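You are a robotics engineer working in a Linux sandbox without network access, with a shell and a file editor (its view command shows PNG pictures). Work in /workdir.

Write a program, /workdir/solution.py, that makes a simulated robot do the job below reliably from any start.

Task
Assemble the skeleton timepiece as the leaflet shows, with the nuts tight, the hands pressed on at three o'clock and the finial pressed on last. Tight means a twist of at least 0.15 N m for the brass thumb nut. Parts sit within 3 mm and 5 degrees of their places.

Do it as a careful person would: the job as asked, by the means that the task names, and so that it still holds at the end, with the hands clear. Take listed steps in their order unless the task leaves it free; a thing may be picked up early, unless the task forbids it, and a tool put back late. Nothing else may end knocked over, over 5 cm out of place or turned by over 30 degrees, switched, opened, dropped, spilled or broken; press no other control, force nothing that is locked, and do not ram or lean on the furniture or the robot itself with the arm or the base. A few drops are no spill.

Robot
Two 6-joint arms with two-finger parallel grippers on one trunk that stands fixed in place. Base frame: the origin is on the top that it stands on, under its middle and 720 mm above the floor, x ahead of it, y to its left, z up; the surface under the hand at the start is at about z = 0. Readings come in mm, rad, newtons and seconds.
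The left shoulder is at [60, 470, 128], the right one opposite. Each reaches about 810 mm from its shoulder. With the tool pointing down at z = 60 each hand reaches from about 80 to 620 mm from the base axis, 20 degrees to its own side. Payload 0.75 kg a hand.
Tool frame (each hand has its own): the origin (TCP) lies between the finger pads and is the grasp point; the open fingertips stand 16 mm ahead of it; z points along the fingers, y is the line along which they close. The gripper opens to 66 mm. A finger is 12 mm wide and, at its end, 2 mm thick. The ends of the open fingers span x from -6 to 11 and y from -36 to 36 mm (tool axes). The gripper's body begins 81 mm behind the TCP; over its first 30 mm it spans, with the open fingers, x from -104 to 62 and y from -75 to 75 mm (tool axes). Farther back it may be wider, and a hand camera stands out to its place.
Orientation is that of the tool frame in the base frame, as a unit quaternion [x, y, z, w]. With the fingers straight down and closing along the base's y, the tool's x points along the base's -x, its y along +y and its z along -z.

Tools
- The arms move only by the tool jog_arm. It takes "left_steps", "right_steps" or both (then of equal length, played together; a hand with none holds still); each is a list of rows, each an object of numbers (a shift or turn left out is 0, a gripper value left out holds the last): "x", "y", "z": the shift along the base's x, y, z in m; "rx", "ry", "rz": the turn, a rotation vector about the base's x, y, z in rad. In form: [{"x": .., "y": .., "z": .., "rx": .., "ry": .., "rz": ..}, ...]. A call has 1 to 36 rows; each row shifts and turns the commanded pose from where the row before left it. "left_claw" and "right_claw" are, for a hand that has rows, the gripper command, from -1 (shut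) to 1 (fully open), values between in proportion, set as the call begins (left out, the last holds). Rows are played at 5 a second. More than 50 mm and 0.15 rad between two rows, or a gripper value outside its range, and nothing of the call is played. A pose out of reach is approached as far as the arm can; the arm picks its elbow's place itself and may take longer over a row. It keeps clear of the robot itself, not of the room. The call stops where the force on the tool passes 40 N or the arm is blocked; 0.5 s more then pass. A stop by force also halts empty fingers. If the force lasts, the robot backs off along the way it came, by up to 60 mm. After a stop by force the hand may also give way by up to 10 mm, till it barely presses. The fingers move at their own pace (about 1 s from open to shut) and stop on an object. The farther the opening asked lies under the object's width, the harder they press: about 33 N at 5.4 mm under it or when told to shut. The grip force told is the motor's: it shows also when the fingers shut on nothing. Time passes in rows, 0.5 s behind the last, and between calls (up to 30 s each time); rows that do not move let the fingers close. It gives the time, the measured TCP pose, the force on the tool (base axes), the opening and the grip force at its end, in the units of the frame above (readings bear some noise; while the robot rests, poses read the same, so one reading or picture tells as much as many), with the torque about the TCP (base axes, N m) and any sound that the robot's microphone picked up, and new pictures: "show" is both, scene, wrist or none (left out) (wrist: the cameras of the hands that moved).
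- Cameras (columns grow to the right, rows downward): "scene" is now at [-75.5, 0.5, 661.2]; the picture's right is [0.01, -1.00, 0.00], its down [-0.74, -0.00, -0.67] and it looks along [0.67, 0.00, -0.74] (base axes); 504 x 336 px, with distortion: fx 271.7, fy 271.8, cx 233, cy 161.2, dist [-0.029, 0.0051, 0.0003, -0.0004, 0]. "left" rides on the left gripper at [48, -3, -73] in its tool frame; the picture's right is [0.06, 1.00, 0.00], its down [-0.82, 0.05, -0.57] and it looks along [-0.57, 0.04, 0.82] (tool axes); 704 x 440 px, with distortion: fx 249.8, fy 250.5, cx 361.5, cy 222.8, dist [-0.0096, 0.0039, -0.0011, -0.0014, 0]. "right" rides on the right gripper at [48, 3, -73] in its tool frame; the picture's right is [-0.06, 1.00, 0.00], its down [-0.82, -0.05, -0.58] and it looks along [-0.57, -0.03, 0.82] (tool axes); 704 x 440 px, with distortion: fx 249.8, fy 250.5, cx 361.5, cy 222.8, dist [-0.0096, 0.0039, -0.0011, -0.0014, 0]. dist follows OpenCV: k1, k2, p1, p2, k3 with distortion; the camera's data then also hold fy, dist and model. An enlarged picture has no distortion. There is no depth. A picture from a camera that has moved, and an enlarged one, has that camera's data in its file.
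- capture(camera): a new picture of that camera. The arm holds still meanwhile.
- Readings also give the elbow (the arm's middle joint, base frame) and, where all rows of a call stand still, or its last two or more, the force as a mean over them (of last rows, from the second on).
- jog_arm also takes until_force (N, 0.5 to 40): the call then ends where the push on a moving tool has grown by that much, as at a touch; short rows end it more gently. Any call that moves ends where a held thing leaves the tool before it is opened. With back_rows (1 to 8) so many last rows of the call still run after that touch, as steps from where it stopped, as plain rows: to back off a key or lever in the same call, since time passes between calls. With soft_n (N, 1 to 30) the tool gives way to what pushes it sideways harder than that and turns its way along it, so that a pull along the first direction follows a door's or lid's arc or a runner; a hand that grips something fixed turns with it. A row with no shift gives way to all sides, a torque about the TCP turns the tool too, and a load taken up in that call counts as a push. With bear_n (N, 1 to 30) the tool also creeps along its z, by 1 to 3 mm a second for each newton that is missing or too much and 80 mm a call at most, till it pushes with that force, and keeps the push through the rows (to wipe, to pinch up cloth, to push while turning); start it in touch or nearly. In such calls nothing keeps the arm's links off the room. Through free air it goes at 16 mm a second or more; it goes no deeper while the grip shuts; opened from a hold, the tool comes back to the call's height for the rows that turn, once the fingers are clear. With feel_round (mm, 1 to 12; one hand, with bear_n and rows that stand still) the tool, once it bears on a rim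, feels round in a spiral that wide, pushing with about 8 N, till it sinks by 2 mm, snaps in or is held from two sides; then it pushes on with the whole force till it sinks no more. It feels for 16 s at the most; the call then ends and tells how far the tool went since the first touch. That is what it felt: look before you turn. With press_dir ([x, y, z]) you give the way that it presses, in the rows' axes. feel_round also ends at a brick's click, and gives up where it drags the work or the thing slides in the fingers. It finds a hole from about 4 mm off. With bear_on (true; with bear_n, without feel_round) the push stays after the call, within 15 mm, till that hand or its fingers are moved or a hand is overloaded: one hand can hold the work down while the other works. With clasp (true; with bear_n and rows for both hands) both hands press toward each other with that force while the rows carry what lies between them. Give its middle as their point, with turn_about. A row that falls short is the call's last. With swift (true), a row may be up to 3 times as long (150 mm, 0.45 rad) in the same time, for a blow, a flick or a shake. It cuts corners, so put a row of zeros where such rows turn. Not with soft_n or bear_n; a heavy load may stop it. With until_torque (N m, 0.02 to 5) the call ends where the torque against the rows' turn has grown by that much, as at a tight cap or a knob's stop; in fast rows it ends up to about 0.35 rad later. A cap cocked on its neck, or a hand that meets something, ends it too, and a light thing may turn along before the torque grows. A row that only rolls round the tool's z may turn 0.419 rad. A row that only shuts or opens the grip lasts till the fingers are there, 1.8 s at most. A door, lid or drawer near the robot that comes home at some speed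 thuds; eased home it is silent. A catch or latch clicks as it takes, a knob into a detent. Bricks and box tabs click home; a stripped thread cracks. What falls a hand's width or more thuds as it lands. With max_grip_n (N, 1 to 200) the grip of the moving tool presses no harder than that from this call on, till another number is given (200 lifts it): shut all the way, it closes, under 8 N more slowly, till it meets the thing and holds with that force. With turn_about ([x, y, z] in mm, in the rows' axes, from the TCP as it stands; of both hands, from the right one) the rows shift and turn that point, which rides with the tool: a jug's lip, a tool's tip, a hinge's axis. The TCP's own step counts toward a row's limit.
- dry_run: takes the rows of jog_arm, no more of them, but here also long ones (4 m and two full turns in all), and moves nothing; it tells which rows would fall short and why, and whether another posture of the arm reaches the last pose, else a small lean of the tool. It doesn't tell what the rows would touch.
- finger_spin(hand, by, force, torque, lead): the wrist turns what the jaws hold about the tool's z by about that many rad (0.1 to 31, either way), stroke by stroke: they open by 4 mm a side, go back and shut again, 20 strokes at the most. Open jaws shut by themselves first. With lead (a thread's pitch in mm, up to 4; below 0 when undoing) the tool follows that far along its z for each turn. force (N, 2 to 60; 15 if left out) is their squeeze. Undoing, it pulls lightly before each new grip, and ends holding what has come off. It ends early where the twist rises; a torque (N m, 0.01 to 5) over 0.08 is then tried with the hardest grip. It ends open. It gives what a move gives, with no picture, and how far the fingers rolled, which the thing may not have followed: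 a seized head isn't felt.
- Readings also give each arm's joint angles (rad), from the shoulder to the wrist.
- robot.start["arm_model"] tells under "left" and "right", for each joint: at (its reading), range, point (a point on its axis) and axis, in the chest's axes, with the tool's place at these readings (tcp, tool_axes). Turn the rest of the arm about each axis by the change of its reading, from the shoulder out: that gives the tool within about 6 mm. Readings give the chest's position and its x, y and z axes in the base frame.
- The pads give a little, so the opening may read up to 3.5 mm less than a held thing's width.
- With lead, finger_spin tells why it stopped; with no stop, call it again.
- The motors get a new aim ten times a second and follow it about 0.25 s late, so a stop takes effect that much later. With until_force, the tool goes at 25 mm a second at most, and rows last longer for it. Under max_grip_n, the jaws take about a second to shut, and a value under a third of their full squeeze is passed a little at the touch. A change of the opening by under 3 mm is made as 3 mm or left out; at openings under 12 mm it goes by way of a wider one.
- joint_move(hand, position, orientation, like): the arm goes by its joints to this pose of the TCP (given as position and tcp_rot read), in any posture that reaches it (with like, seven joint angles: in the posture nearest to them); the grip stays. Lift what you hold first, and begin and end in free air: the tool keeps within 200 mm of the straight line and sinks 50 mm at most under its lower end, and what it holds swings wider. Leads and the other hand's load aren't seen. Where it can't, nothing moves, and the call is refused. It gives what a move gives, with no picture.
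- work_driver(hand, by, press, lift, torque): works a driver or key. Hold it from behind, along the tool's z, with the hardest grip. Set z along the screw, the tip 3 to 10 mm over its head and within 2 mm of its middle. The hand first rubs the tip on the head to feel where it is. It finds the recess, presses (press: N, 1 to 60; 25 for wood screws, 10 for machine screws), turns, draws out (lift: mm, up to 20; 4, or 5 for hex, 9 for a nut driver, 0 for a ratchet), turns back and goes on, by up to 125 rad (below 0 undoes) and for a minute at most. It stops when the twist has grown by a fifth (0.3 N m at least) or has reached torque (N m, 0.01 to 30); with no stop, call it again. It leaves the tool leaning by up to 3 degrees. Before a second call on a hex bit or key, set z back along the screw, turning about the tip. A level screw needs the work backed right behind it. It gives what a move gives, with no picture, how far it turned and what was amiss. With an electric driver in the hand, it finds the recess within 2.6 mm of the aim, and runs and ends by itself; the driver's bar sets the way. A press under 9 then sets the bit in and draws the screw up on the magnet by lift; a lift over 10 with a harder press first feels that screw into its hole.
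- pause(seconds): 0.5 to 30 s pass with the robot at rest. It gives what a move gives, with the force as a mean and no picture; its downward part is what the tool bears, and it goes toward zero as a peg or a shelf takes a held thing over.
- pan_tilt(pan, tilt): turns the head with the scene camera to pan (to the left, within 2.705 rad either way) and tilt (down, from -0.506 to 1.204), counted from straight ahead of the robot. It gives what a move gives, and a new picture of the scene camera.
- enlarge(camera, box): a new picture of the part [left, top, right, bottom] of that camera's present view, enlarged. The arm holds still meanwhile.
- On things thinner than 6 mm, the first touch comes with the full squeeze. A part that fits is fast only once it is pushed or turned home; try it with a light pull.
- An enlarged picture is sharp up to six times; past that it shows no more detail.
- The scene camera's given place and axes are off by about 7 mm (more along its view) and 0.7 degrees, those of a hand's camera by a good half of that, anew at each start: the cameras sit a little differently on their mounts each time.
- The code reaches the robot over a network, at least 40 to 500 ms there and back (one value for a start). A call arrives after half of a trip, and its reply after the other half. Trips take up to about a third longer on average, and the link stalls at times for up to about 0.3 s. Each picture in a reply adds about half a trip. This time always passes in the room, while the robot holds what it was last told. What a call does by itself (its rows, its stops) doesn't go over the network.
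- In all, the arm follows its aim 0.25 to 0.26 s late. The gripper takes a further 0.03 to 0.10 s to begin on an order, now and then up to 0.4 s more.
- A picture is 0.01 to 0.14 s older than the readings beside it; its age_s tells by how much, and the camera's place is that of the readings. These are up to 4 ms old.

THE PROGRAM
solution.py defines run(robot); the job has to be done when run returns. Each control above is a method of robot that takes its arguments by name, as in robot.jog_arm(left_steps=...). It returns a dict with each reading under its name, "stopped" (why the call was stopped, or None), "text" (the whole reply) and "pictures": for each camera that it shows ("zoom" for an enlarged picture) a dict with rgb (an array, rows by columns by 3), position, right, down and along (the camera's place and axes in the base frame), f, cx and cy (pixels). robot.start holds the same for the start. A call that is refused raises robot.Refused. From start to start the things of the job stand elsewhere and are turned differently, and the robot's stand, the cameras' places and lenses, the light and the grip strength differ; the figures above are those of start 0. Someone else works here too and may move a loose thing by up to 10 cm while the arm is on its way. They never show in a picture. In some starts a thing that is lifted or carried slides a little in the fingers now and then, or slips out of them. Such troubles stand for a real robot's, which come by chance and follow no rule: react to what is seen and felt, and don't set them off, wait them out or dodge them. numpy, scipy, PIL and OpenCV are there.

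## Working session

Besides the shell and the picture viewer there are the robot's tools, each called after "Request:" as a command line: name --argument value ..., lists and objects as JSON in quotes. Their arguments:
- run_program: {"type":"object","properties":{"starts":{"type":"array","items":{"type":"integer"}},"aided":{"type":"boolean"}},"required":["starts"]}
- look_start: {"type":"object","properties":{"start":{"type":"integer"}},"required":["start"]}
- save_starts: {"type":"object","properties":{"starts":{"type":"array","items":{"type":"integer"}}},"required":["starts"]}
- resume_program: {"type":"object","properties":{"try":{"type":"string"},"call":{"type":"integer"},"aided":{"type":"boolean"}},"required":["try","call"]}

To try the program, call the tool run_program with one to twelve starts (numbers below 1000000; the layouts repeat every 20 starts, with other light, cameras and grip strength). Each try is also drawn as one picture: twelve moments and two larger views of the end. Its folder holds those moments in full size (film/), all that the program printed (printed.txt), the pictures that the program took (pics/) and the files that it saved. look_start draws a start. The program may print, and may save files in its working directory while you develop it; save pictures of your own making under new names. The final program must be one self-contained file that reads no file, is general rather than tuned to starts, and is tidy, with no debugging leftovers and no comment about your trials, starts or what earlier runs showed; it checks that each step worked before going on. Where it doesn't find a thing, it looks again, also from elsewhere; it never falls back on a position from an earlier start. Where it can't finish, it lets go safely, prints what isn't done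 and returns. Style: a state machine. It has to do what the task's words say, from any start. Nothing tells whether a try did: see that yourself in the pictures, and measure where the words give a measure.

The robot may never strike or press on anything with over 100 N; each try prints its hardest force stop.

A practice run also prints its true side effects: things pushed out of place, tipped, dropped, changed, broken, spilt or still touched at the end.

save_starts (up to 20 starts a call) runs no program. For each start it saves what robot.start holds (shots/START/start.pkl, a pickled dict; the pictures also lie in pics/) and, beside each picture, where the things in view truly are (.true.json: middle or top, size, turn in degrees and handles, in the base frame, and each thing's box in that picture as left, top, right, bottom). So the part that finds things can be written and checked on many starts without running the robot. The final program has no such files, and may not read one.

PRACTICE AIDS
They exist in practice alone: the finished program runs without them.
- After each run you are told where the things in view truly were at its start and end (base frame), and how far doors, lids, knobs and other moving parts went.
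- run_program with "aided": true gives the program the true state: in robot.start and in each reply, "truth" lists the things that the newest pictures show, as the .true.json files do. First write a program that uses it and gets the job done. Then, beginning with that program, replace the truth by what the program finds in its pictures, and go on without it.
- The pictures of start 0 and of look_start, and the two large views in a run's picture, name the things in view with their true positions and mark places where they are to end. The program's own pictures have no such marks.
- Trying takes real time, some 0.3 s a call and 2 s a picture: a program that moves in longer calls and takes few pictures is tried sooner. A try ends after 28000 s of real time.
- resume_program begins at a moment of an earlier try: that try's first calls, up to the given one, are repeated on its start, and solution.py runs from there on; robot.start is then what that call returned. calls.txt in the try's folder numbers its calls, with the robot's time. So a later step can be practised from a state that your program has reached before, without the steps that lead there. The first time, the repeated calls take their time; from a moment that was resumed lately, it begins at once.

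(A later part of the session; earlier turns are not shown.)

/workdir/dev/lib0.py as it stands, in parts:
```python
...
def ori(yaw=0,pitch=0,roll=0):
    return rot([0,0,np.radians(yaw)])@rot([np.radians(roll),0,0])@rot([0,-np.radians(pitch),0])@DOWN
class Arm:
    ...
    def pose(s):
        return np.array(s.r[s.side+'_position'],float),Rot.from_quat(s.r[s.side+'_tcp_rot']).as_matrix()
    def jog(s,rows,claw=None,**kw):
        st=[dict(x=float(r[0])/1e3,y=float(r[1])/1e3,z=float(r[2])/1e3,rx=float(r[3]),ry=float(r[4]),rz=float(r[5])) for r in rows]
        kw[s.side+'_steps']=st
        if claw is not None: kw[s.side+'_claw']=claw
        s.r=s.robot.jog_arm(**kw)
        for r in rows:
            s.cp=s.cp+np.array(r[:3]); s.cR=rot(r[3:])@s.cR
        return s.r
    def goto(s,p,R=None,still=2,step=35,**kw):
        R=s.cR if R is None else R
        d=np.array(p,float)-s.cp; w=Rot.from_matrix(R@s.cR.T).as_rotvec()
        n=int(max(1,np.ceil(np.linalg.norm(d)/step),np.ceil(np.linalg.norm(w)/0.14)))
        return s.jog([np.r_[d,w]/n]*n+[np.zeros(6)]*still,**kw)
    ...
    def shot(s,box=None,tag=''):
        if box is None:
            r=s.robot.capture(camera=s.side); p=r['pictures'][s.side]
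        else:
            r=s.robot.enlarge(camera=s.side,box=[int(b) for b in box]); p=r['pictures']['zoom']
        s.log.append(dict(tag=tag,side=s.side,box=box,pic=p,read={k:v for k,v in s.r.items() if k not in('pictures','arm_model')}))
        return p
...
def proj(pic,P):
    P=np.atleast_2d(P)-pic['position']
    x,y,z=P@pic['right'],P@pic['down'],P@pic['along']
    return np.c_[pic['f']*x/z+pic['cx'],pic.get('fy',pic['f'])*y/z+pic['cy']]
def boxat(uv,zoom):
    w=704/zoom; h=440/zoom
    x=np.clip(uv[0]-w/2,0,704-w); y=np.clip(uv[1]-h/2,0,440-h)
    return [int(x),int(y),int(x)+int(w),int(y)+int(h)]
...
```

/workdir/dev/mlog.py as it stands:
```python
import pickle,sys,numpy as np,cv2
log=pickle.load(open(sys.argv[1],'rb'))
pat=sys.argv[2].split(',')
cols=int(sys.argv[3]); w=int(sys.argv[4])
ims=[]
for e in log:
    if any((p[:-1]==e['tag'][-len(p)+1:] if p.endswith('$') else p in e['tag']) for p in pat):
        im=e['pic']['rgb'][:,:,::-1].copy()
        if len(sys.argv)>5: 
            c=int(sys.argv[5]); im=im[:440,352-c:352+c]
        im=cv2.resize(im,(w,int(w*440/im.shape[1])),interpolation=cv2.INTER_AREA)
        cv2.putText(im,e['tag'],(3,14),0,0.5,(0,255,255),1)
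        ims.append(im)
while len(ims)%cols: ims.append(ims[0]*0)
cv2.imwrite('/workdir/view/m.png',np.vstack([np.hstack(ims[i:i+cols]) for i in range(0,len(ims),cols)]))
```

```bash
cd /workdir; cat > dev/kin.py <<'E'
import numpy as np, pickle, cv2
from scipy.spatial.transform import Rotation as Rot
def rot(v): return cv2.Rodrigues(np.asarray(v,float))[0]
def logr(R): return Rot.from_matrix(R).as_rotvec()
J6=[0,1,3,4,5,6]
class Kin:
    def __init__(s,start,side):
        m=start['arm_model'][side]; c=np.array(start['chest position'])
        s.q0=np.array(m['at'])[J6]; s.P=np.array(m['point'])[J6]+c; A=np.array(m['axis'])[J6]; s.A=A/np.linalg.norm(A,axis=1)[:,None]
        s.p=np.array(m['tcp'])+c; u,_,v=np.linalg.svd(np.array(m['tool_axes']).T); s.R=u@v
    def fk(s,q,full=False):
        R=np.eye(3); t=np.zeros(3); PP=[];AA=[]
        for j in range(6):
            PP.append(R@s.P[j]+t); AA.append(R@s.A[j])
            Rj=rot(s.A[j]*(q[j]-s.q0[j])); t=t+R@(s.P[j]-Rj@s.P[j]); R=R@Rj
        p=R@s.p+t
        if full: return p,R@s.R,np.array(PP),np.array(AA)
        return p,R@s.R
    def jac(s,q):
        p,R,P,A=s.fk(q,True); return np.r_[np.cross(A,p-P).T,A.T]
    def ik(s,p,R,q):
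        q=np.array(q,float)
        for i in range(30):
            p1,R1=s.fk(q); e=np.r_[p-p1,logr(R@R1.T)]
            d=np.linalg.solve(s.jac(q),e); q+=d*min(1,0.3/np.abs(d).max())
            if np.abs(d).max()<1e-7: break
        return q
if __name__=='__main__':
    st=pickle.load(open('shots/0/start.pkl','rb')); log=pickle.load(open('runs/008_start0/log.pkl','rb'))
    for e in log[1:72:6]:
        s=e['side']; k=Kin(st,s); r=e['read']; q=np.array(r[s+'_joint angles'])[J6]; p,R=k.fk(q)
        Rr=Rot.from_quat(r[s+'_tcp_rot']).as_matrix(); pic=e['pic']; Rc=np.c_[pic['right'],pic['down'],pic['along']]
        print(e['tag'],(p-r[s+'_position']).round(1),np.degrees(logr(R@Rr.T)).round(2),(Rr.T@(pic['position']-r[s+'_position'])).round(1),np.degrees(logr(Rr.T@Rc)).round(2))
E
python3 dev/kin.py
```

```text
left0_plate [-0.2 -0.3 -0.2] [ 0.03 -0.1  -0.11] [ 47.7  -4.  -73.2] [-28.25 -26.61  83.72]
left3_plate [-0.3 -0.3  0.5] [-0.13 -0.09 -0.08] [ 48.   -4.  -73.3] [-28.18 -26.49  83.75]
left6_plate [0.  0.6 0.3] [-0.04  0.03  0.12] [ 46.6  -3.3 -73. ] [-28.   -26.39  83.7 ]
left9_plate [ 0.3 -0.1 -0. ] [-0.09  0.06  0.09] [ 48.3  -3.8 -73.4] [-28.13 -26.46  83.66]
left12_plate [-0.1 -0.2 -0.2] [-0.03  0.06  0.03] [ 46.8  -3.  -72.4] [-28.   -26.44  83.66]
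left15_plate [ 0.5 -0.1 -0.2] [ 0.07 -0.08 -0.03] [ 47.5  -4.  -73.4] [-28.26 -26.46  83.7 ]
pin75_side [-0.1  0.1 -0. ] [0.1  0.05 0.04] [ 47.3  -4.1 -73.3] [-28.09 -26.38  83.76]
bellpin_side [ 0.  -0.5  0.5] [-0.03 -0.05 -0.14] [ 47.6  -4.2 -73. ] [-28.05 -26.55  83.82]
right1_full [ 0.4 -0.  -0.3] [ 0.07 -0.06 -0.08] [ 48.1   2.5 -72.7] [-27.02 -28.45  90.37]
right4_full [0.1 0.4 0.3] [ 0.09 -0.01  0.13] [ 48.2   2.6 -73.1] [-26.95 -28.51  90.29]
right7_full [ 0.3 -0.1 -0. ] [-0.02 -0.1  -0.07] [ 48.    3.4 -72.9] [-26.83 -28.7   90.17]
right10_full [0.1 0.1 0.2] [ 0.07 -0.07  0.04] [ 48.1   3.1 -72.9] [-27.02 -28.57  90.28]
```

```bash
cd /workdir
cat > dev/cal1.py <<'E'
import sys; sys.path.insert(0,'dev')
from geo2 import *
from kin import *
P,g=pickle.load(open('dev/geo4.pkl','rb'))
st=pickle.load(open('shots/0/start.pkl','rb'))
np.set_printoptions(suppress=True,linewidth=170,precision=2)
for side in('left','right'):
    k=Kin(st,side); D=[p for p in P if p.side==side and p.tag not in('pin114_side','pin-114_side','pin-75_side','right5_plate')]
    Q=[]
    for p in D:
        r=p.read; Rr=Rot.from_quat(r[side+'_tcp_rot']).as_matrix(); pr=np.array(r[side+'_position'])
        p.mR=Rr.T@p.R0; p.mp=Rr.T@(p.C0-pr)
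    mR=Rot.from_matrix([p.mR for p in D]).mean().as_matrix(); mp=np.mean([p.mp for p in D],0)
    for p in D:
        Rt=p.R0@mR.T; p.q=k.ik(p.C0-Rt@mp,Rt,np.array(p.read[side+'_joint angles'])[J6])
        t,R,PP,A=k.fk(p.q,True)
        # gravity torques from point masses
        ms=[(0.8,(PP[1]+PP[2])/2,1),(0.35,(PP[2]+PP[3])/2,2),(0.45,(PP[3]+PP[4])/2,3),(0.8,t-R[:,2]*115,5)]
        p.tau=np.array([sum(np.cross((c-PP[j])/1e3,[0,0,-9.81*m])@A[j] for m,c,l in ms if l>=j) for j in range(6)])
        dq=k.ik(p.C-p.R@mR.T@mp,p.R@mR.T,p.q)-p.q
        print('%-14s'%p.tag,'q',p.q,'dq',np.degrees(dq),'tau',p.tau[1:5])
    for mode in(0,1,2):
        def f(x):
            out=[]
            for p in D:
                dq=x[:6].copy()
                if mode>=1: dq[1:5]+=x[12:16]*p.tau[1:5]
                if mode>=2: dq[3:5]+=x[16:18]*np.tanh(p.tau[3:5]/0.03)
                t,R=k.fk(p.q+np.radians(dq)); C=t+R@(mp+x[6:9]); Rc=R@rot(np.radians(x[9:12]))@mR
                out+=[C-p.C,np.degrees(logr(Rc@p.R.T))*4]
            return np.r_[np.concatenate(out),x[:6]/3,x[6:9]/3,x[9:12]/.3,x[12:]/5]
        r=least_squares(f,np.zeros(18),loss='soft_l1'); e=r.fun[:6*len(D)].reshape(-1,6)/[1,1,1,4,4,4]
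        print(mode,r.x,'rms',np.sqrt((e**2).mean(0)))
E
python3 dev/cal1.py
```

```text
left0_plate    q [ 0.89  0.85  0.24 -0.    2.06  0.89] dq [ 1.14  0.94 -1.96 -1.4   2.01  1.84] tau [ 8.57  3.37  0.   -0.01]
left1_plate    q [ 0.75  0.42  0.98 -0.    1.77  0.75] dq [ 1.2   0.   -0.13 -1.37  0.99  1.84] tau [ 7.17  3.73  0.   -0.02]
left2_plate    q [ 0.86  0.82  0.27 -0.    2.06  0.86] dq [ 1.14 -0.8   1.52 -1.4   0.17  1.88] tau [ 8.46  3.36  0.   -0.01]
left3_plate    q [ 0.91  0.2   1.13 -0.14  1.72  0.88] dq [ 1.36  0.17 -0.18 -1.56  1.01  1.95] tau [6.06 3.75 0.09 0.06]
left4_plate    q [ 1.35 -0.09  1.83 -0.71  1.3   1.49] dq [ 1.6   0.74  0.14 -1.88  0.94  2.58] tau [4.47 3.84 0.41 0.02]
left6_plate    q [ 0.3  -0.15  1.77  0.3   1.34 -0.96] dq [-0.03 -1.05  1.05 -1.76  0.88  0.6 ] tau [ 4.21  3.91 -0.19  0.11]
left8_plate    q [ 0.63  0.16  1.3   0.02  1.71 -0.94] dq [ 0.18 -1.02  1.05 -1.93  0.77  0.74] tau [ 5.83  3.76 -0.01 -0.02]
left9_plate    q [ 0.74  0.45  0.86 -0.    1.84  1.43] dq [ 0.63  2.13 -3.73 -0.79  2.61  1.43] tau [ 7.28  3.67  0.   -0.01]
left10_plate   q [ 0.67  0.36  1.03  0.01  1.78 -0.02] dq [ 1.04 -0.28  0.04 -1.68  1.46  1.63] tau [ 6.88  3.72 -0.01 -0.02]
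left12_plate   q [-0.21  0.35  1.55  0.54  1.58 -2.13] dq [-0.45  0.41 -0.29 -2.01  0.95  0.26] tau [ 6.53  3.4  -0.32 -0.22]
left14_plate   q [ 0.77  0.36  1.07 -0.    1.72  0.76] dq [ 1.19  0.16 -0.43 -1.38  1.18  1.81] tau [ 6.93  3.76  0.   -0.01]
left15_plate   q [ 0.94  0.36  1.13 -0.3   1.77  0.87] dq [ 1.31  0.24 -0.12 -1.42  1.01  1.97] tau [ 6.86  3.71  0.19 -0.07]
left16_plate   q [0.79 0.07 1.52 0.06 1.26 0.81] dq [ 1.4  -0.14  0.07 -1.75  0.82  1.97] tau [ 5.59  3.99 -0.04  0.19]
left17_plate   q [ 0.77  0.36  1.07 -0.    1.71  0.77] dq [ 1.21  0.14 -0.38 -1.39  1.17  1.81] tau [ 6.93  3.76  0.   -0.  ]
pin75_side     q [ 1.31 -0.28  2.31 -0.99  1.09  1.78] dq [ 1.22  1.21 -0.85 -0.89  1.29  1.27] tau [ 3.04  3.53  0.44 -0.11]
pin35_side     q [ 1.35 -0.15  2.19 -0.99  1.12  1.8 ] dq [ 1.6   0.99 -0.09 -1.74  1.2   2.67] tau [ 3.77  3.51  0.44 -0.12]
pin-5_side     q [ 1.37 -0.03  2.05 -0.98  1.14  1.81] dq [ 1.36  0.9  -0.46 -1.46  1.29  1.97] tau [ 4.52  3.52  0.45 -0.12]
pin-40_side    q [ 1.39  0.08  1.92 -0.96  1.17  1.8 ] dq [ 1.36  0.92 -0.43 -1.62  1.3   2.14] tau [ 5.17  3.55  0.46 -0.12]
bellpin_side   q [ 1.36  0.15  1.76 -0.93  1.2   1.7 ] dq [ 1.11  0.92 -0.9  -1.12  1.42  1.25] tau [ 5.72  3.68  0.47 -0.07]
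0 [ 0.41  0.27 -0.32 -1.59  0.81  1.03  5.76 -3.51 -1.85 -0.04  0.19  0.01  0.    0.    0.    0.    0.    0.  ] rms [0.96 0.62 0.86 0.14 0.2  0.03]
1 [ 0.41  0.21 -1.16 -1.59  0.76  1.03  5.91 -3.46 -2.02 -0.06  0.24  0.01  0.01  0.23 -0.22 -0.64  0.    0.  ] rms [0.95 0.64 0.84 0.13 0.19 0.03]
2 [ 0.41  0.22 -1.13 -1.58  0.76  1.03  5.88 -3.45 -2.03 -0.06  0.23  0.01  0.01  0.22 -0.38 -0.54  0.06 -0.01] rms [0.95 0.63 0.83 0.13 0.19 0.03]
right0_plate   q [0.88 0.85 0.28 0.   2.01 0.88] dq [-0.87  1.71 -3.28  3.01  2.16 -1.63] tau [ 8.62  3.44 -0.    0.  ]
right1_plate   q [0.73 0.43 0.99 0.   1.74 0.73] dq [-0.82  1.56 -2.73  3.02  1.86 -1.71] tau [ 7.25  3.75 -0.   -0.01]
right2_plate   q [0.85 0.81 0.32 0.   2.01 0.85] dq [-0.89  4.5  -8.85  3.1   4.95 -1.45] tau [ 8.5   3.43 -0.    0.  ]
right3_plate   q [ 0.88  0.2   1.15 -0.13  1.68  0.86] dq [-0.96  1.25 -2.01  3.01  1.33 -1.93] tau [6.12 3.78 0.09 0.07]
right4_plate   q [ 1.32 -0.08  1.85 -0.71  1.26  1.49] dq [-1.21  0.78 -1.14  2.78  0.33 -2.2 ] tau [4.5  3.84 0.41 0.03]
right7_plate   q [-0.23 -0.01  1.88  0.6   1.48 -1.93] dq [-1.16 -0.59  0.47  2.04  1.21 -2.02] tau [ 4.62  3.53 -0.36 -0.15]
right8_plate   q [ 0.61  0.18  1.29  0.03  1.7  -0.96] dq [-0.55 -0.71  0.67  2.42  1.02 -1.61] tau [ 5.98  3.76 -0.02 -0.02]
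right9_plate   q [ 0.72  0.47  0.86 -0.01  1.81  1.41] dq [-1.38  2.61 -4.66  3.04  2.66 -2.18] tau [7.39 3.69 0.01 0.  ]
right10_plate  q [ 0.65  0.38  1.02  0.02  1.76 -0.04] dq [-0.51  0.75 -1.43  2.88  1.73 -1.39] tau [ 7.    3.73 -0.01 -0.01]
right12_plate  q [-0.21  0.4   1.5   0.54  1.6  -2.12] dq [-0.84 -1.24  0.29  1.54  1.33 -1.36] tau [ 6.77  3.4  -0.32 -0.23]
right14_plate  q [0.75 0.38 1.08 0.   1.69 0.74] dq [-0.81  1.43 -2.49  3.    1.74 -1.7 ] tau [ 7.02  3.77 -0.   -0.  ]
right15_plate  q [0.76 0.09 1.53 0.07 1.22 0.77] dq [-0.93  1.   -1.78  3.09  1.39 -2.05] tau [ 5.67  4.   -0.05  0.2 ]
right16_plate  q [ 0.92  0.35  1.14 -0.29  1.74  0.86] dq [-1.02  1.11 -1.6   3.09  0.88 -2.  ] tau [ 6.84  3.73  0.19 -0.06]
right17_plate  q [0.75 0.38 1.07 0.   1.69 0.75] dq [-0.82  1.41 -2.44  3.    1.7  -1.72] tau [ 7.04  3.77 -0.    0.  ]
0 [-1.08  0.1  -0.28  2.47  0.81 -2.03 -1.68  5.46 -0.72 -0.38  0.36 -0.04  0.    0.    0.    0.    0.    0.  ] rms [0.67 0.65 1.61 0.18 0.11 0.04]
1 [-1.08  0.3  -0.49  2.47  0.8  -2.03 -1.68  5.47 -0.75 -0.37  0.37 -0.04 -0.03  0.06 -0.1  -0.15  0.    0.  ] rms [0.65 0.67 1.53 0.2  0.11 0.04]
2 [-1.08  0.29 -0.52  2.46  0.79 -2.03 -1.66  5.48 -0.77 -0.38  0.38 -0.04 -0.03  0.07 -0.05 -0.35 -0.02  0.03] rms [0.65 0.67 1.53 0.2  0.11 0.04]
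```

```bash
cd /workdir
cat > solution.py <<'E'
import sys; sys.path.insert(0,'/workdir/dev')
from lib0 import *
def run(robot):
    log=[]
    L=Arm(robot,'left',log); R=Arm(robot,'right',log)
    R.goto([280,-200,250],ori())
    L.goto([280,110,200],ori())
    R.goto([280,-120,290],ori(90,75))
    def both(tag):
        L.jog([np.zeros(6)]*2)
        R.jog([np.zeros(6)]*2,show='wrist'); pic=R.r['pictures']['right']
        R.shot(boxat(proj(pic,[280,110,255])[0],1.7),tag)
        R.shot(boxat(proj(pic,[280,110,210])[0],4),tag+'z')
    both('side_open')
    L.goto([280,110,200],ori(-90)); both('front_open')
    for c in (1,0.5,0,-0.4,-0.6,-1):
        L.jog([np.zeros(6)]*6,claw=c,show='wrist'); print(c,L.r['left_grip_width'],L.r['left_gripper_force'])
        log.append(dict(tag='own%g'%c,side='left',box=None,pic=L.r['pictures']['left'],read={k:v for k,v in L.r.items() if k not in('pictures','arm_model')}))
        L.shot([230,120,480,276],'ownz%g'%c)
        if c==-0.6: both('front_part')
    L.goto([280,110,200],ori(-45)); both('diag_shut')
    pickle.dump(log,open('log.pkl','wb'))
E

```

```text
(no output)
```

Request:
run_program --starts '[0]'

```text
start 0: the program ran to its end; ended at 37 s after 33 calls; force stops 0; side effects: none; picture: runs/009_start0/film.png
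truly, at the start (base frame, mm): mainspring barrel middle [544.0, 378.0, 29.0], turned -170.0 degrees; center wheel middle [367.0, 378.0, 32.0], turned -173.0 degrees; third wheel middle [466.0, 286.0, 32.0], turned 130.0 degrees; fourth wheel middle [447.0, 178.0, 32.0], turned 26.0 degrees; escape wheel middle [366.0, 255.0, 32.0], turned -90.0 degrees; pallet anchor middle [331.0, 197.0, 32.0], turned -90.0 degrees; brass pillar middle [306.0, 335.0, 33.0], turned -90.0 degrees; brass pillar middle [221.0, 150.0, 33.0], turned 66.0 degrees; bridge bar middle [281.0, 0.0, 24.0], turned -90.0 degrees; clock face middle [404.0, -383.0, 17.0], turned -66.0 degrees; bell stem middle [379.0, -190.0, 35.0], turned -122.0 degrees; steel bell middle [481.0, -270.0, 20.0], turned -90.0 degrees; brass thumb nut middle [257.0, -182.0, 17.0], turned 125.0 degrees; brass thumb nut middle [326.0, -260.0, 17.0], turned -90.0 degrees; brass thumb nut middle [316.0, -375.0, 17.0], turned 177.0 degrees; short hour pointer middle [506.0, -158.0, 15.0], turned 28.0 degrees
truly, at the end (base frame, mm): mainspring barrel middle [544.0, 378.0, 29.0], turned -170.0 degrees; center wheel middle [367.0, 378.0, 32.0], turned -173.0 degrees; third wheel middle [466.0, 286.0, 32.0], turned 130.0 degrees; fourth wheel middle [447.0, 178.0, 32.0], turned 26.0 degrees; escape wheel middle [366.0, 255.0, 32.0], turned -90.0 degrees; pallet anchor middle [331.0, 197.0, 32.0], turned -90.0 degrees; brass pillar middle [306.0, 335.0, 33.0], turned -90.0 degrees; brass pillar middle [221.0, 150.0, 33.0], turned 66.0 degrees; bridge bar middle [281.0, 0.0, 24.0], turned -90.0 degrees; clock face middle [404.0, -383.0, 17.0], turned -66.0 degrees; bell stem middle [379.0, -190.0, 35.0], turned -122.0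 degrees; steel bell middle [481.0, -270.0, 20.0], turned -90.0 degrees; brass thumb nut middle [257.0, -182.0, 17.0], turned 125.0 degrees; brass thumb nut middle [326.0, -260.0, 17.0], turned -90.0 degrees; brass thumb nut middle [316.0, -375.0, 17.0], turned 177.0 degrees; clock job board middle [366.0, 0.0, 12.0], turned -90.0 degrees
1 65.9 0.0
0.5 50.0 0.0
0 33.0 0.1
-0.4 20.0 0.0
-0.6 13.0 0.0
-1 0.0 25.0
```

```bash
cd /workdir; python3 dev/mlog.py runs/009_start0/log.pkl 'side_open,front_open,front_part,ownz1,ownz0$,ownz-0.6' 3 640
```

```text
(no output)
```

View /workdir/view/m.png

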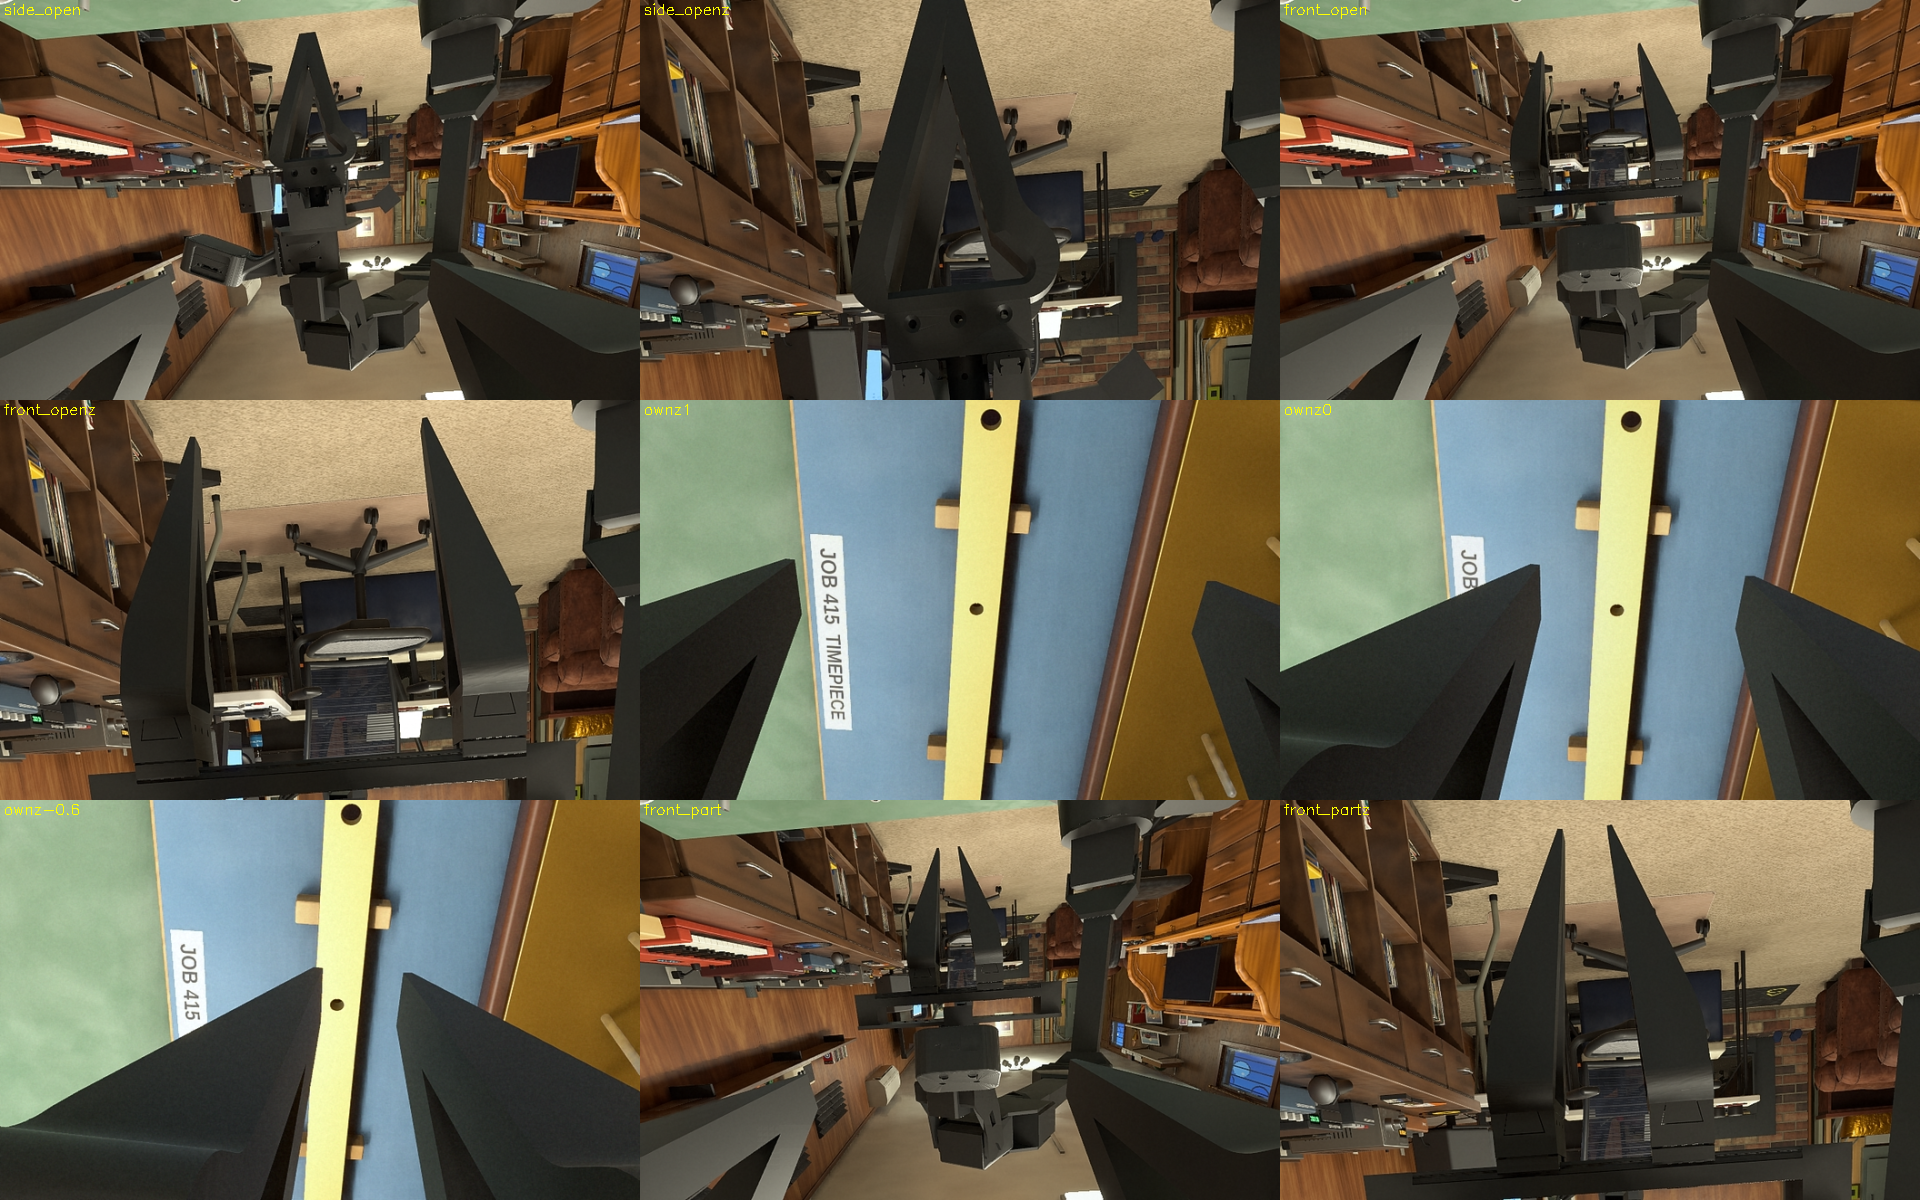

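```bash
cd /workdir
cat > solution.py <<'E'
import sys; sys.path.insert(0,'/workdir/dev')
from lib0 import *
from kin import Kin,J6
def run(robot):
    log=[]
    L=Arm(robot,'left',log); R=Arm(robot,'right',log)
    k=Kin(robot.start,'left')
    R.goto([280,-250,250],ori())
    L.goto([396,40,160],ori(-50,20))
    def qr():
        return k.ik(*L.pose(),np.array(L.r['left_joint angles'])[J6])
    q0=k.ik(L.cp,L.cR,qr()); out=[]
    def cmd(qs,still=1):
        rows=[]; p,Rm=L.cp,L.cR
        for q in qs:
            p1,R1=k.fk(q); rows.append(np.r_[p1-p,Rot.from_matrix(R1@Rm.T).as_rotvec()]); p,Rm=p1,R1
        L.jog(rows+[np.zeros(6)]*still)
        out.append((qs[-1]-q0,qr()-q0,np.array(L.r['left_joint angles'])[J6]-q0,L.r['left_wrist_force'],L.r['left_torque'],L.r['t']))
    seq=list(range(0,12))+list(range(12,-12,-1))+list(range(-12,6))
    for i in seq: cmd([q0+i*0.0015*np.array([1,1,1,1.5,1.5,1.5])])
    for i in range(5):
        L.r=robot.pause(seconds=2); out.append((out[-1][0],qr()-q0,np.array(L.r['left_joint angles'])[J6]-q0,L.r['left_wrist_force'],L.r['left_torque'],L.r['t']))
    pickle.dump(out,open('out.pkl','wb')); print(q0)
E

```

```text
(no output)
```

Request:
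run_program --starts '[0]'

```text
start 0: the program ran to its end; ended at 74 s after 61 calls; force stops 0; side effects: none; picture: runs/010_start0/film.png
truly, at the start (base frame, mm): mainspring barrel middle [544.0, 378.0, 29.0], turned -170.0 degrees; center wheel middle [367.0, 378.0, 32.0], turned -173.0 degrees; third wheel middle [466.0, 286.0, 32.0], turned 130.0 degrees; fourth wheel middle [447.0, 178.0, 32.0], turned 26.0 degrees; escape wheel middle [366.0, 255.0, 32.0], turned -90.0 degrees; pallet anchor middle [331.0, 197.0, 32.0], turned -90.0 degrees; brass pillar middle [306.0, 335.0, 33.0], turned -90.0 degrees; brass pillar middle [221.0, 150.0, 33.0], turned 66.0 degrees; bridge bar middle [281.0, 0.0, 24.0], turned -90.0 degrees; clock face middle [404.0, -383.0, 17.0], turned -66.0 degrees; bell stem middle [379.0, -190.0, 35.0], turned -122.0 degrees; steel bell middle [481.0, -270.0, 20.0], turned -90.0 degrees; brass thumb nut middle [257.0, -182.0, 17.0], turned 125.0 degrees; brass thumb nut middle [326.0, -260.0, 17.0], turned -90.0 degrees; brass thumb nut middle [316.0, -375.0, 17.0], turned 177.0 degrees; short hour pointer middle [506.0, -158.0, 15.0], turned 28.0 degrees
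truly, at the end (base frame, mm): mainspring barrel middle [544.0, 378.0, 29.0], turned -170.0 degrees; center wheel middle [367.0, 378.0, 32.0], turned -173.0 degrees; third wheel middle [466.0, 286.0, 32.0], turned 130.0 degrees; fourth wheel middle [447.0, 178.0, 32.0], turned 26.0 degrees; escape wheel middle [366.0, 255.0, 32.0], turned -90.0 degrees; pallet anchor middle [331.0, 197.0, 32.0], turned -90.0 degrees; brass pillar middle [306.0, 335.0, 33.0], turned -90.0 degrees; brass pillar middle [221.0, 150.0, 33.0], turned 66.0 degrees; bridge bar middle [281.0, 0.0, 24.0], turned -90.0 degrees; clock face middle [404.0, -383.0, 17.0], turned -66.0 degrees; bell stem middle [379.0, -190.0, 35.0], turned -122.0 degrees; steel bell middle [481.0, -270.0, 20.0], turned -90.0 degrees; brass thumb nut middle [257.0, -182.0, 17.0], turned 125.0 degrees; brass thumb nut middle [326.0, -260.0, 17.0], turned -90.0 degrees; brass thumb nut middle [316.0, -375.0, 17.0], turned 177.0 degrees; short hour pointer middle [506.0, -158.0, 15.0], turned 28.0 degrees
[ 0.91277813  0.42861443  1.2370933  -0.01518562  1.12796125  0.04347749]
```

```bash
cd /workdir; python3 -c "
import pickle,numpy as np
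np.set_printoptions(suppress=True,linewidth=170,precision=1,formatter={'float':lambda x:'%5.1f'%x})
for o in pickle.load(open('runs/010_start0/out.pkl','rb')): print('%5.1f %5.1f'%(o[0][0]*1e3,o[0][3]*1e3),o[1]*1e3,np.array(o[3]))
"; python3 -c "import matplotlib; print(matplotlib.__version__)"
```

```text
  0.0   0.0 [ -5.1  -5.9  16.3  14.3   6.8  -2.8] [ -6.7   7.3  -1.6]
  1.5   2.3 [ -4.9  -5.1  16.5  15.1   3.0  -2.9] [ -5.4   7.3  -1.9]
  3.0   4.5 [ -4.7  -3.8  17.3  17.3   4.6  -5.0] [ -2.6   4.3  -0.8]
  4.5   6.8 [ -3.2  -4.1  18.4  18.7   2.9  -3.9] [ -0.2   0.7   1.3]
  6.0   9.0 [ -2.4   0.3  15.0  24.9   9.9  -2.1] [  0.0   0.7   0.9]
  7.5  11.2 [ -1.7   0.0  20.2  24.7   5.0  -1.4] [  1.9  -1.2   2.5]
  9.0  13.5 [ -0.7   3.8  20.8  27.3  14.9  -0.3] [ -0.7   3.3   0.3]
 10.5  15.8 [  0.1   5.2  22.0  35.4  19.5   1.0] [ -4.5   6.6  -0.2]
 12.0  18.0 [  1.0   5.8  22.3  34.2  16.8   2.2] [  0.4   1.2   2.5]
 13.5  20.2 [  3.1   9.6  21.5  36.4  23.8   4.6] [  0.4   0.3   1.6]
 15.0  22.5 [  3.2   9.9  25.5  38.1  18.4   6.0] [  2.0  -1.9   3.1]
 16.5  24.8 [  5.5   9.5  27.7  41.5  21.1  12.7] [ -1.7   3.3   1.4]
 18.0  27.0 [  7.6  14.1  27.1  41.2  30.2  14.9] [ -2.5   4.9  -0.6]
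 16.5  24.8 [  7.2  14.6  28.3  42.1  21.4  14.1] [  1.7  -1.3   1.3]
 15.0  22.5 [  6.8  14.1  29.6  43.3  22.5  13.4] [ -2.7   2.0  -1.0]
 13.5  20.2 [  6.4  14.0  29.7  42.5  18.9   6.0] [ -1.9   3.1  -1.9]
 12.0  18.0 [  7.5  14.8  26.9  35.7  26.4   7.3] [ -2.4   4.3  -1.5]
 10.5  15.8 [  7.0  14.1  27.1  36.7  19.9   6.5] [ -1.8  -0.8  -1.0]
  9.0  13.5 [  7.1  15.0  22.7  33.4  22.4   9.3] [ -3.6   5.4  -2.9]
  7.5  11.2 [  7.1  14.7  22.8  29.7  11.1   7.7] [  1.7  -2.8  -0.8]
  6.0   9.0 [  5.9  14.0  23.5  30.1  11.1   6.2] [ -1.7   0.5  -3.8]
  4.5   6.8 [  5.1  14.2  21.5  27.4   7.3   5.4] [  1.4  -3.3  -1.6]
  3.0   4.5 [  1.5  13.2  22.8  24.2   2.6  -0.0] [  2.0  -2.9  -1.0]
  1.5   2.3 [ -0.2  13.6  19.2  23.0   2.5  -3.2] [  1.1  -2.1  -1.2]
  0.0   0.0 [ -0.2  13.1  19.1  20.5   2.0  -5.1] [ -1.8   0.4  -2.3]
 -1.5  -2.3 [ -2.1  11.8  14.4  15.7   1.8  -8.4] [  0.0  -0.7  -2.2]
 -3.0  -4.5 [ -2.2  12.4  11.0  12.3   1.8 -10.2] [ -2.4   0.4  -3.7]
 -4.5  -6.8 [ -4.6  11.8   9.9  11.4  -4.4 -14.2] [  3.1  -4.9  -1.6]
 -6.0  -9.0 [ -5.1  11.5   8.7   8.8  -4.0 -14.8] [ -0.9   0.5  -4.5]
 -7.5 -11.2 [ -8.3  10.3  10.0   9.0 -10.3 -18.1] [  1.9  -2.5  -2.7]
 -9.0 -13.5 [-12.2   9.3   9.0   9.0 -12.0 -24.7] [ -0.2  -0.4  -4.8]
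-10.5 -15.8 [-12.7   8.6   3.9   4.5 -15.3 -24.8] [  3.7  -5.6  -1.3]
-12.0 -18.0 [-13.8   8.3   4.0   2.0 -16.0 -25.2] [ -0.4   0.3  -4.2]
-13.5 -20.2 [-14.2   4.9  -2.1  -1.4 -23.1 -26.4] [  6.5  -9.0   0.4]
-15.0 -22.5 [-17.3   3.4   0.5  -0.3 -23.9 -28.9] [ -0.3  -0.4  -2.2]
-16.5 -24.8 [-18.0   4.5  -4.9  -1.8 -19.0 -30.1] [ -1.5   0.6  -3.4]
-18.0 -27.0 [-17.7   2.8  -4.8 -12.3 -19.2 -28.7] [ -0.1  -0.7  -3.3]
-16.5 -24.8 [-19.6   3.2  -5.0  -1.5 -24.0 -34.5] [  2.9  -4.0  -1.4]
-15.0 -22.5 [-19.9   2.9  -5.3   0.6 -24.2 -35.4] [  5.0  -7.4  -0.2]
-13.5 -20.2 [-19.2   1.8  -3.6  -3.7 -23.1 -33.4] [  6.7  -7.4   0.6]
-12.0 -18.0 [-19.7   1.9  -5.2  -0.7 -16.0 -34.0] [  2.5  -3.1  -0.8]
-10.5 -15.8 [-19.7   1.9  -5.5  -0.7 -15.7 -34.0] [  3.6  -3.8   1.0]
 -9.0 -13.5 [-18.2   1.6  -6.2   3.0 -10.1 -30.9] [  4.5  -5.5   1.1]
 -7.5 -11.2 [-19.2   0.7   3.8   4.3 -17.5 -32.1] [  6.1  -7.1   2.8]
 -6.0  -9.0 [-19.8   1.7   2.0  12.3 -11.2 -35.0] [  3.1  -3.5   1.8]
 -4.5  -6.8 [-13.9   1.0   4.6   9.0  -1.8 -17.4] [ -0.2   1.1   0.0]
 -3.0  -4.5 [-12.6   1.1   5.1   8.5  -2.4 -15.9] [  5.0  -6.1   2.2]
 -1.5  -2.3 [-11.4   0.5  12.0  12.2  -9.1 -12.1] [  4.9  -4.9   2.4]
  0.0   0.0 [-10.2   0.7  11.6  13.9  -0.4 -12.4] [ -0.1   0.9  -1.1]
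  1.5   2.3 [ -8.0   0.8  12.8  12.7   2.9  -7.1] [  0.1   0.3   0.6]
  3.0   4.5 [ -4.2   2.2  10.8  13.3   7.0  -3.5] [ -0.5   1.6   0.1]
  4.5   6.8 [ -4.9   1.0  14.4  23.2   9.1  -6.0] [ -2.6   4.4  -0.7]
  6.0   9.0 [ -4.0   0.9  16.6  22.8   7.1  -5.0] [  2.7  -2.6   2.9]
  7.5  11.2 [ -3.5   2.0  16.3  31.2   8.6  -5.0] [  1.5  -1.0   1.6]
  7.5  11.2 [ -4.0   2.0  17.0  32.3   9.7  -5.8] [  1.4  -0.4   2.5]
  7.5  11.2 [ -3.1   2.8  18.6  30.1   8.3  -4.3] [  1.0  -0.7   1.8]
  7.5  11.2 [ -2.9   2.6  20.2  30.3   7.0  -6.0] [  0.4  -1.1   1.4]
  7.5  11.2 [ -2.5   3.2  19.5  31.2   8.8  -5.8] [ -0.3   0.5   1.3]
  7.5  11.2 [ -2.1   2.9  21.0  31.1   7.6  -5.5] [  1.1   0.2   1.7]Traceback (most recent call last):
  File "<string>", line 1, in <module>
    import matplotlib; print(matplotlib.__version__)
    ^^^^^^^^^^^^^^^^^
ModuleNotFoundError: No module named 'matplotlib'
```

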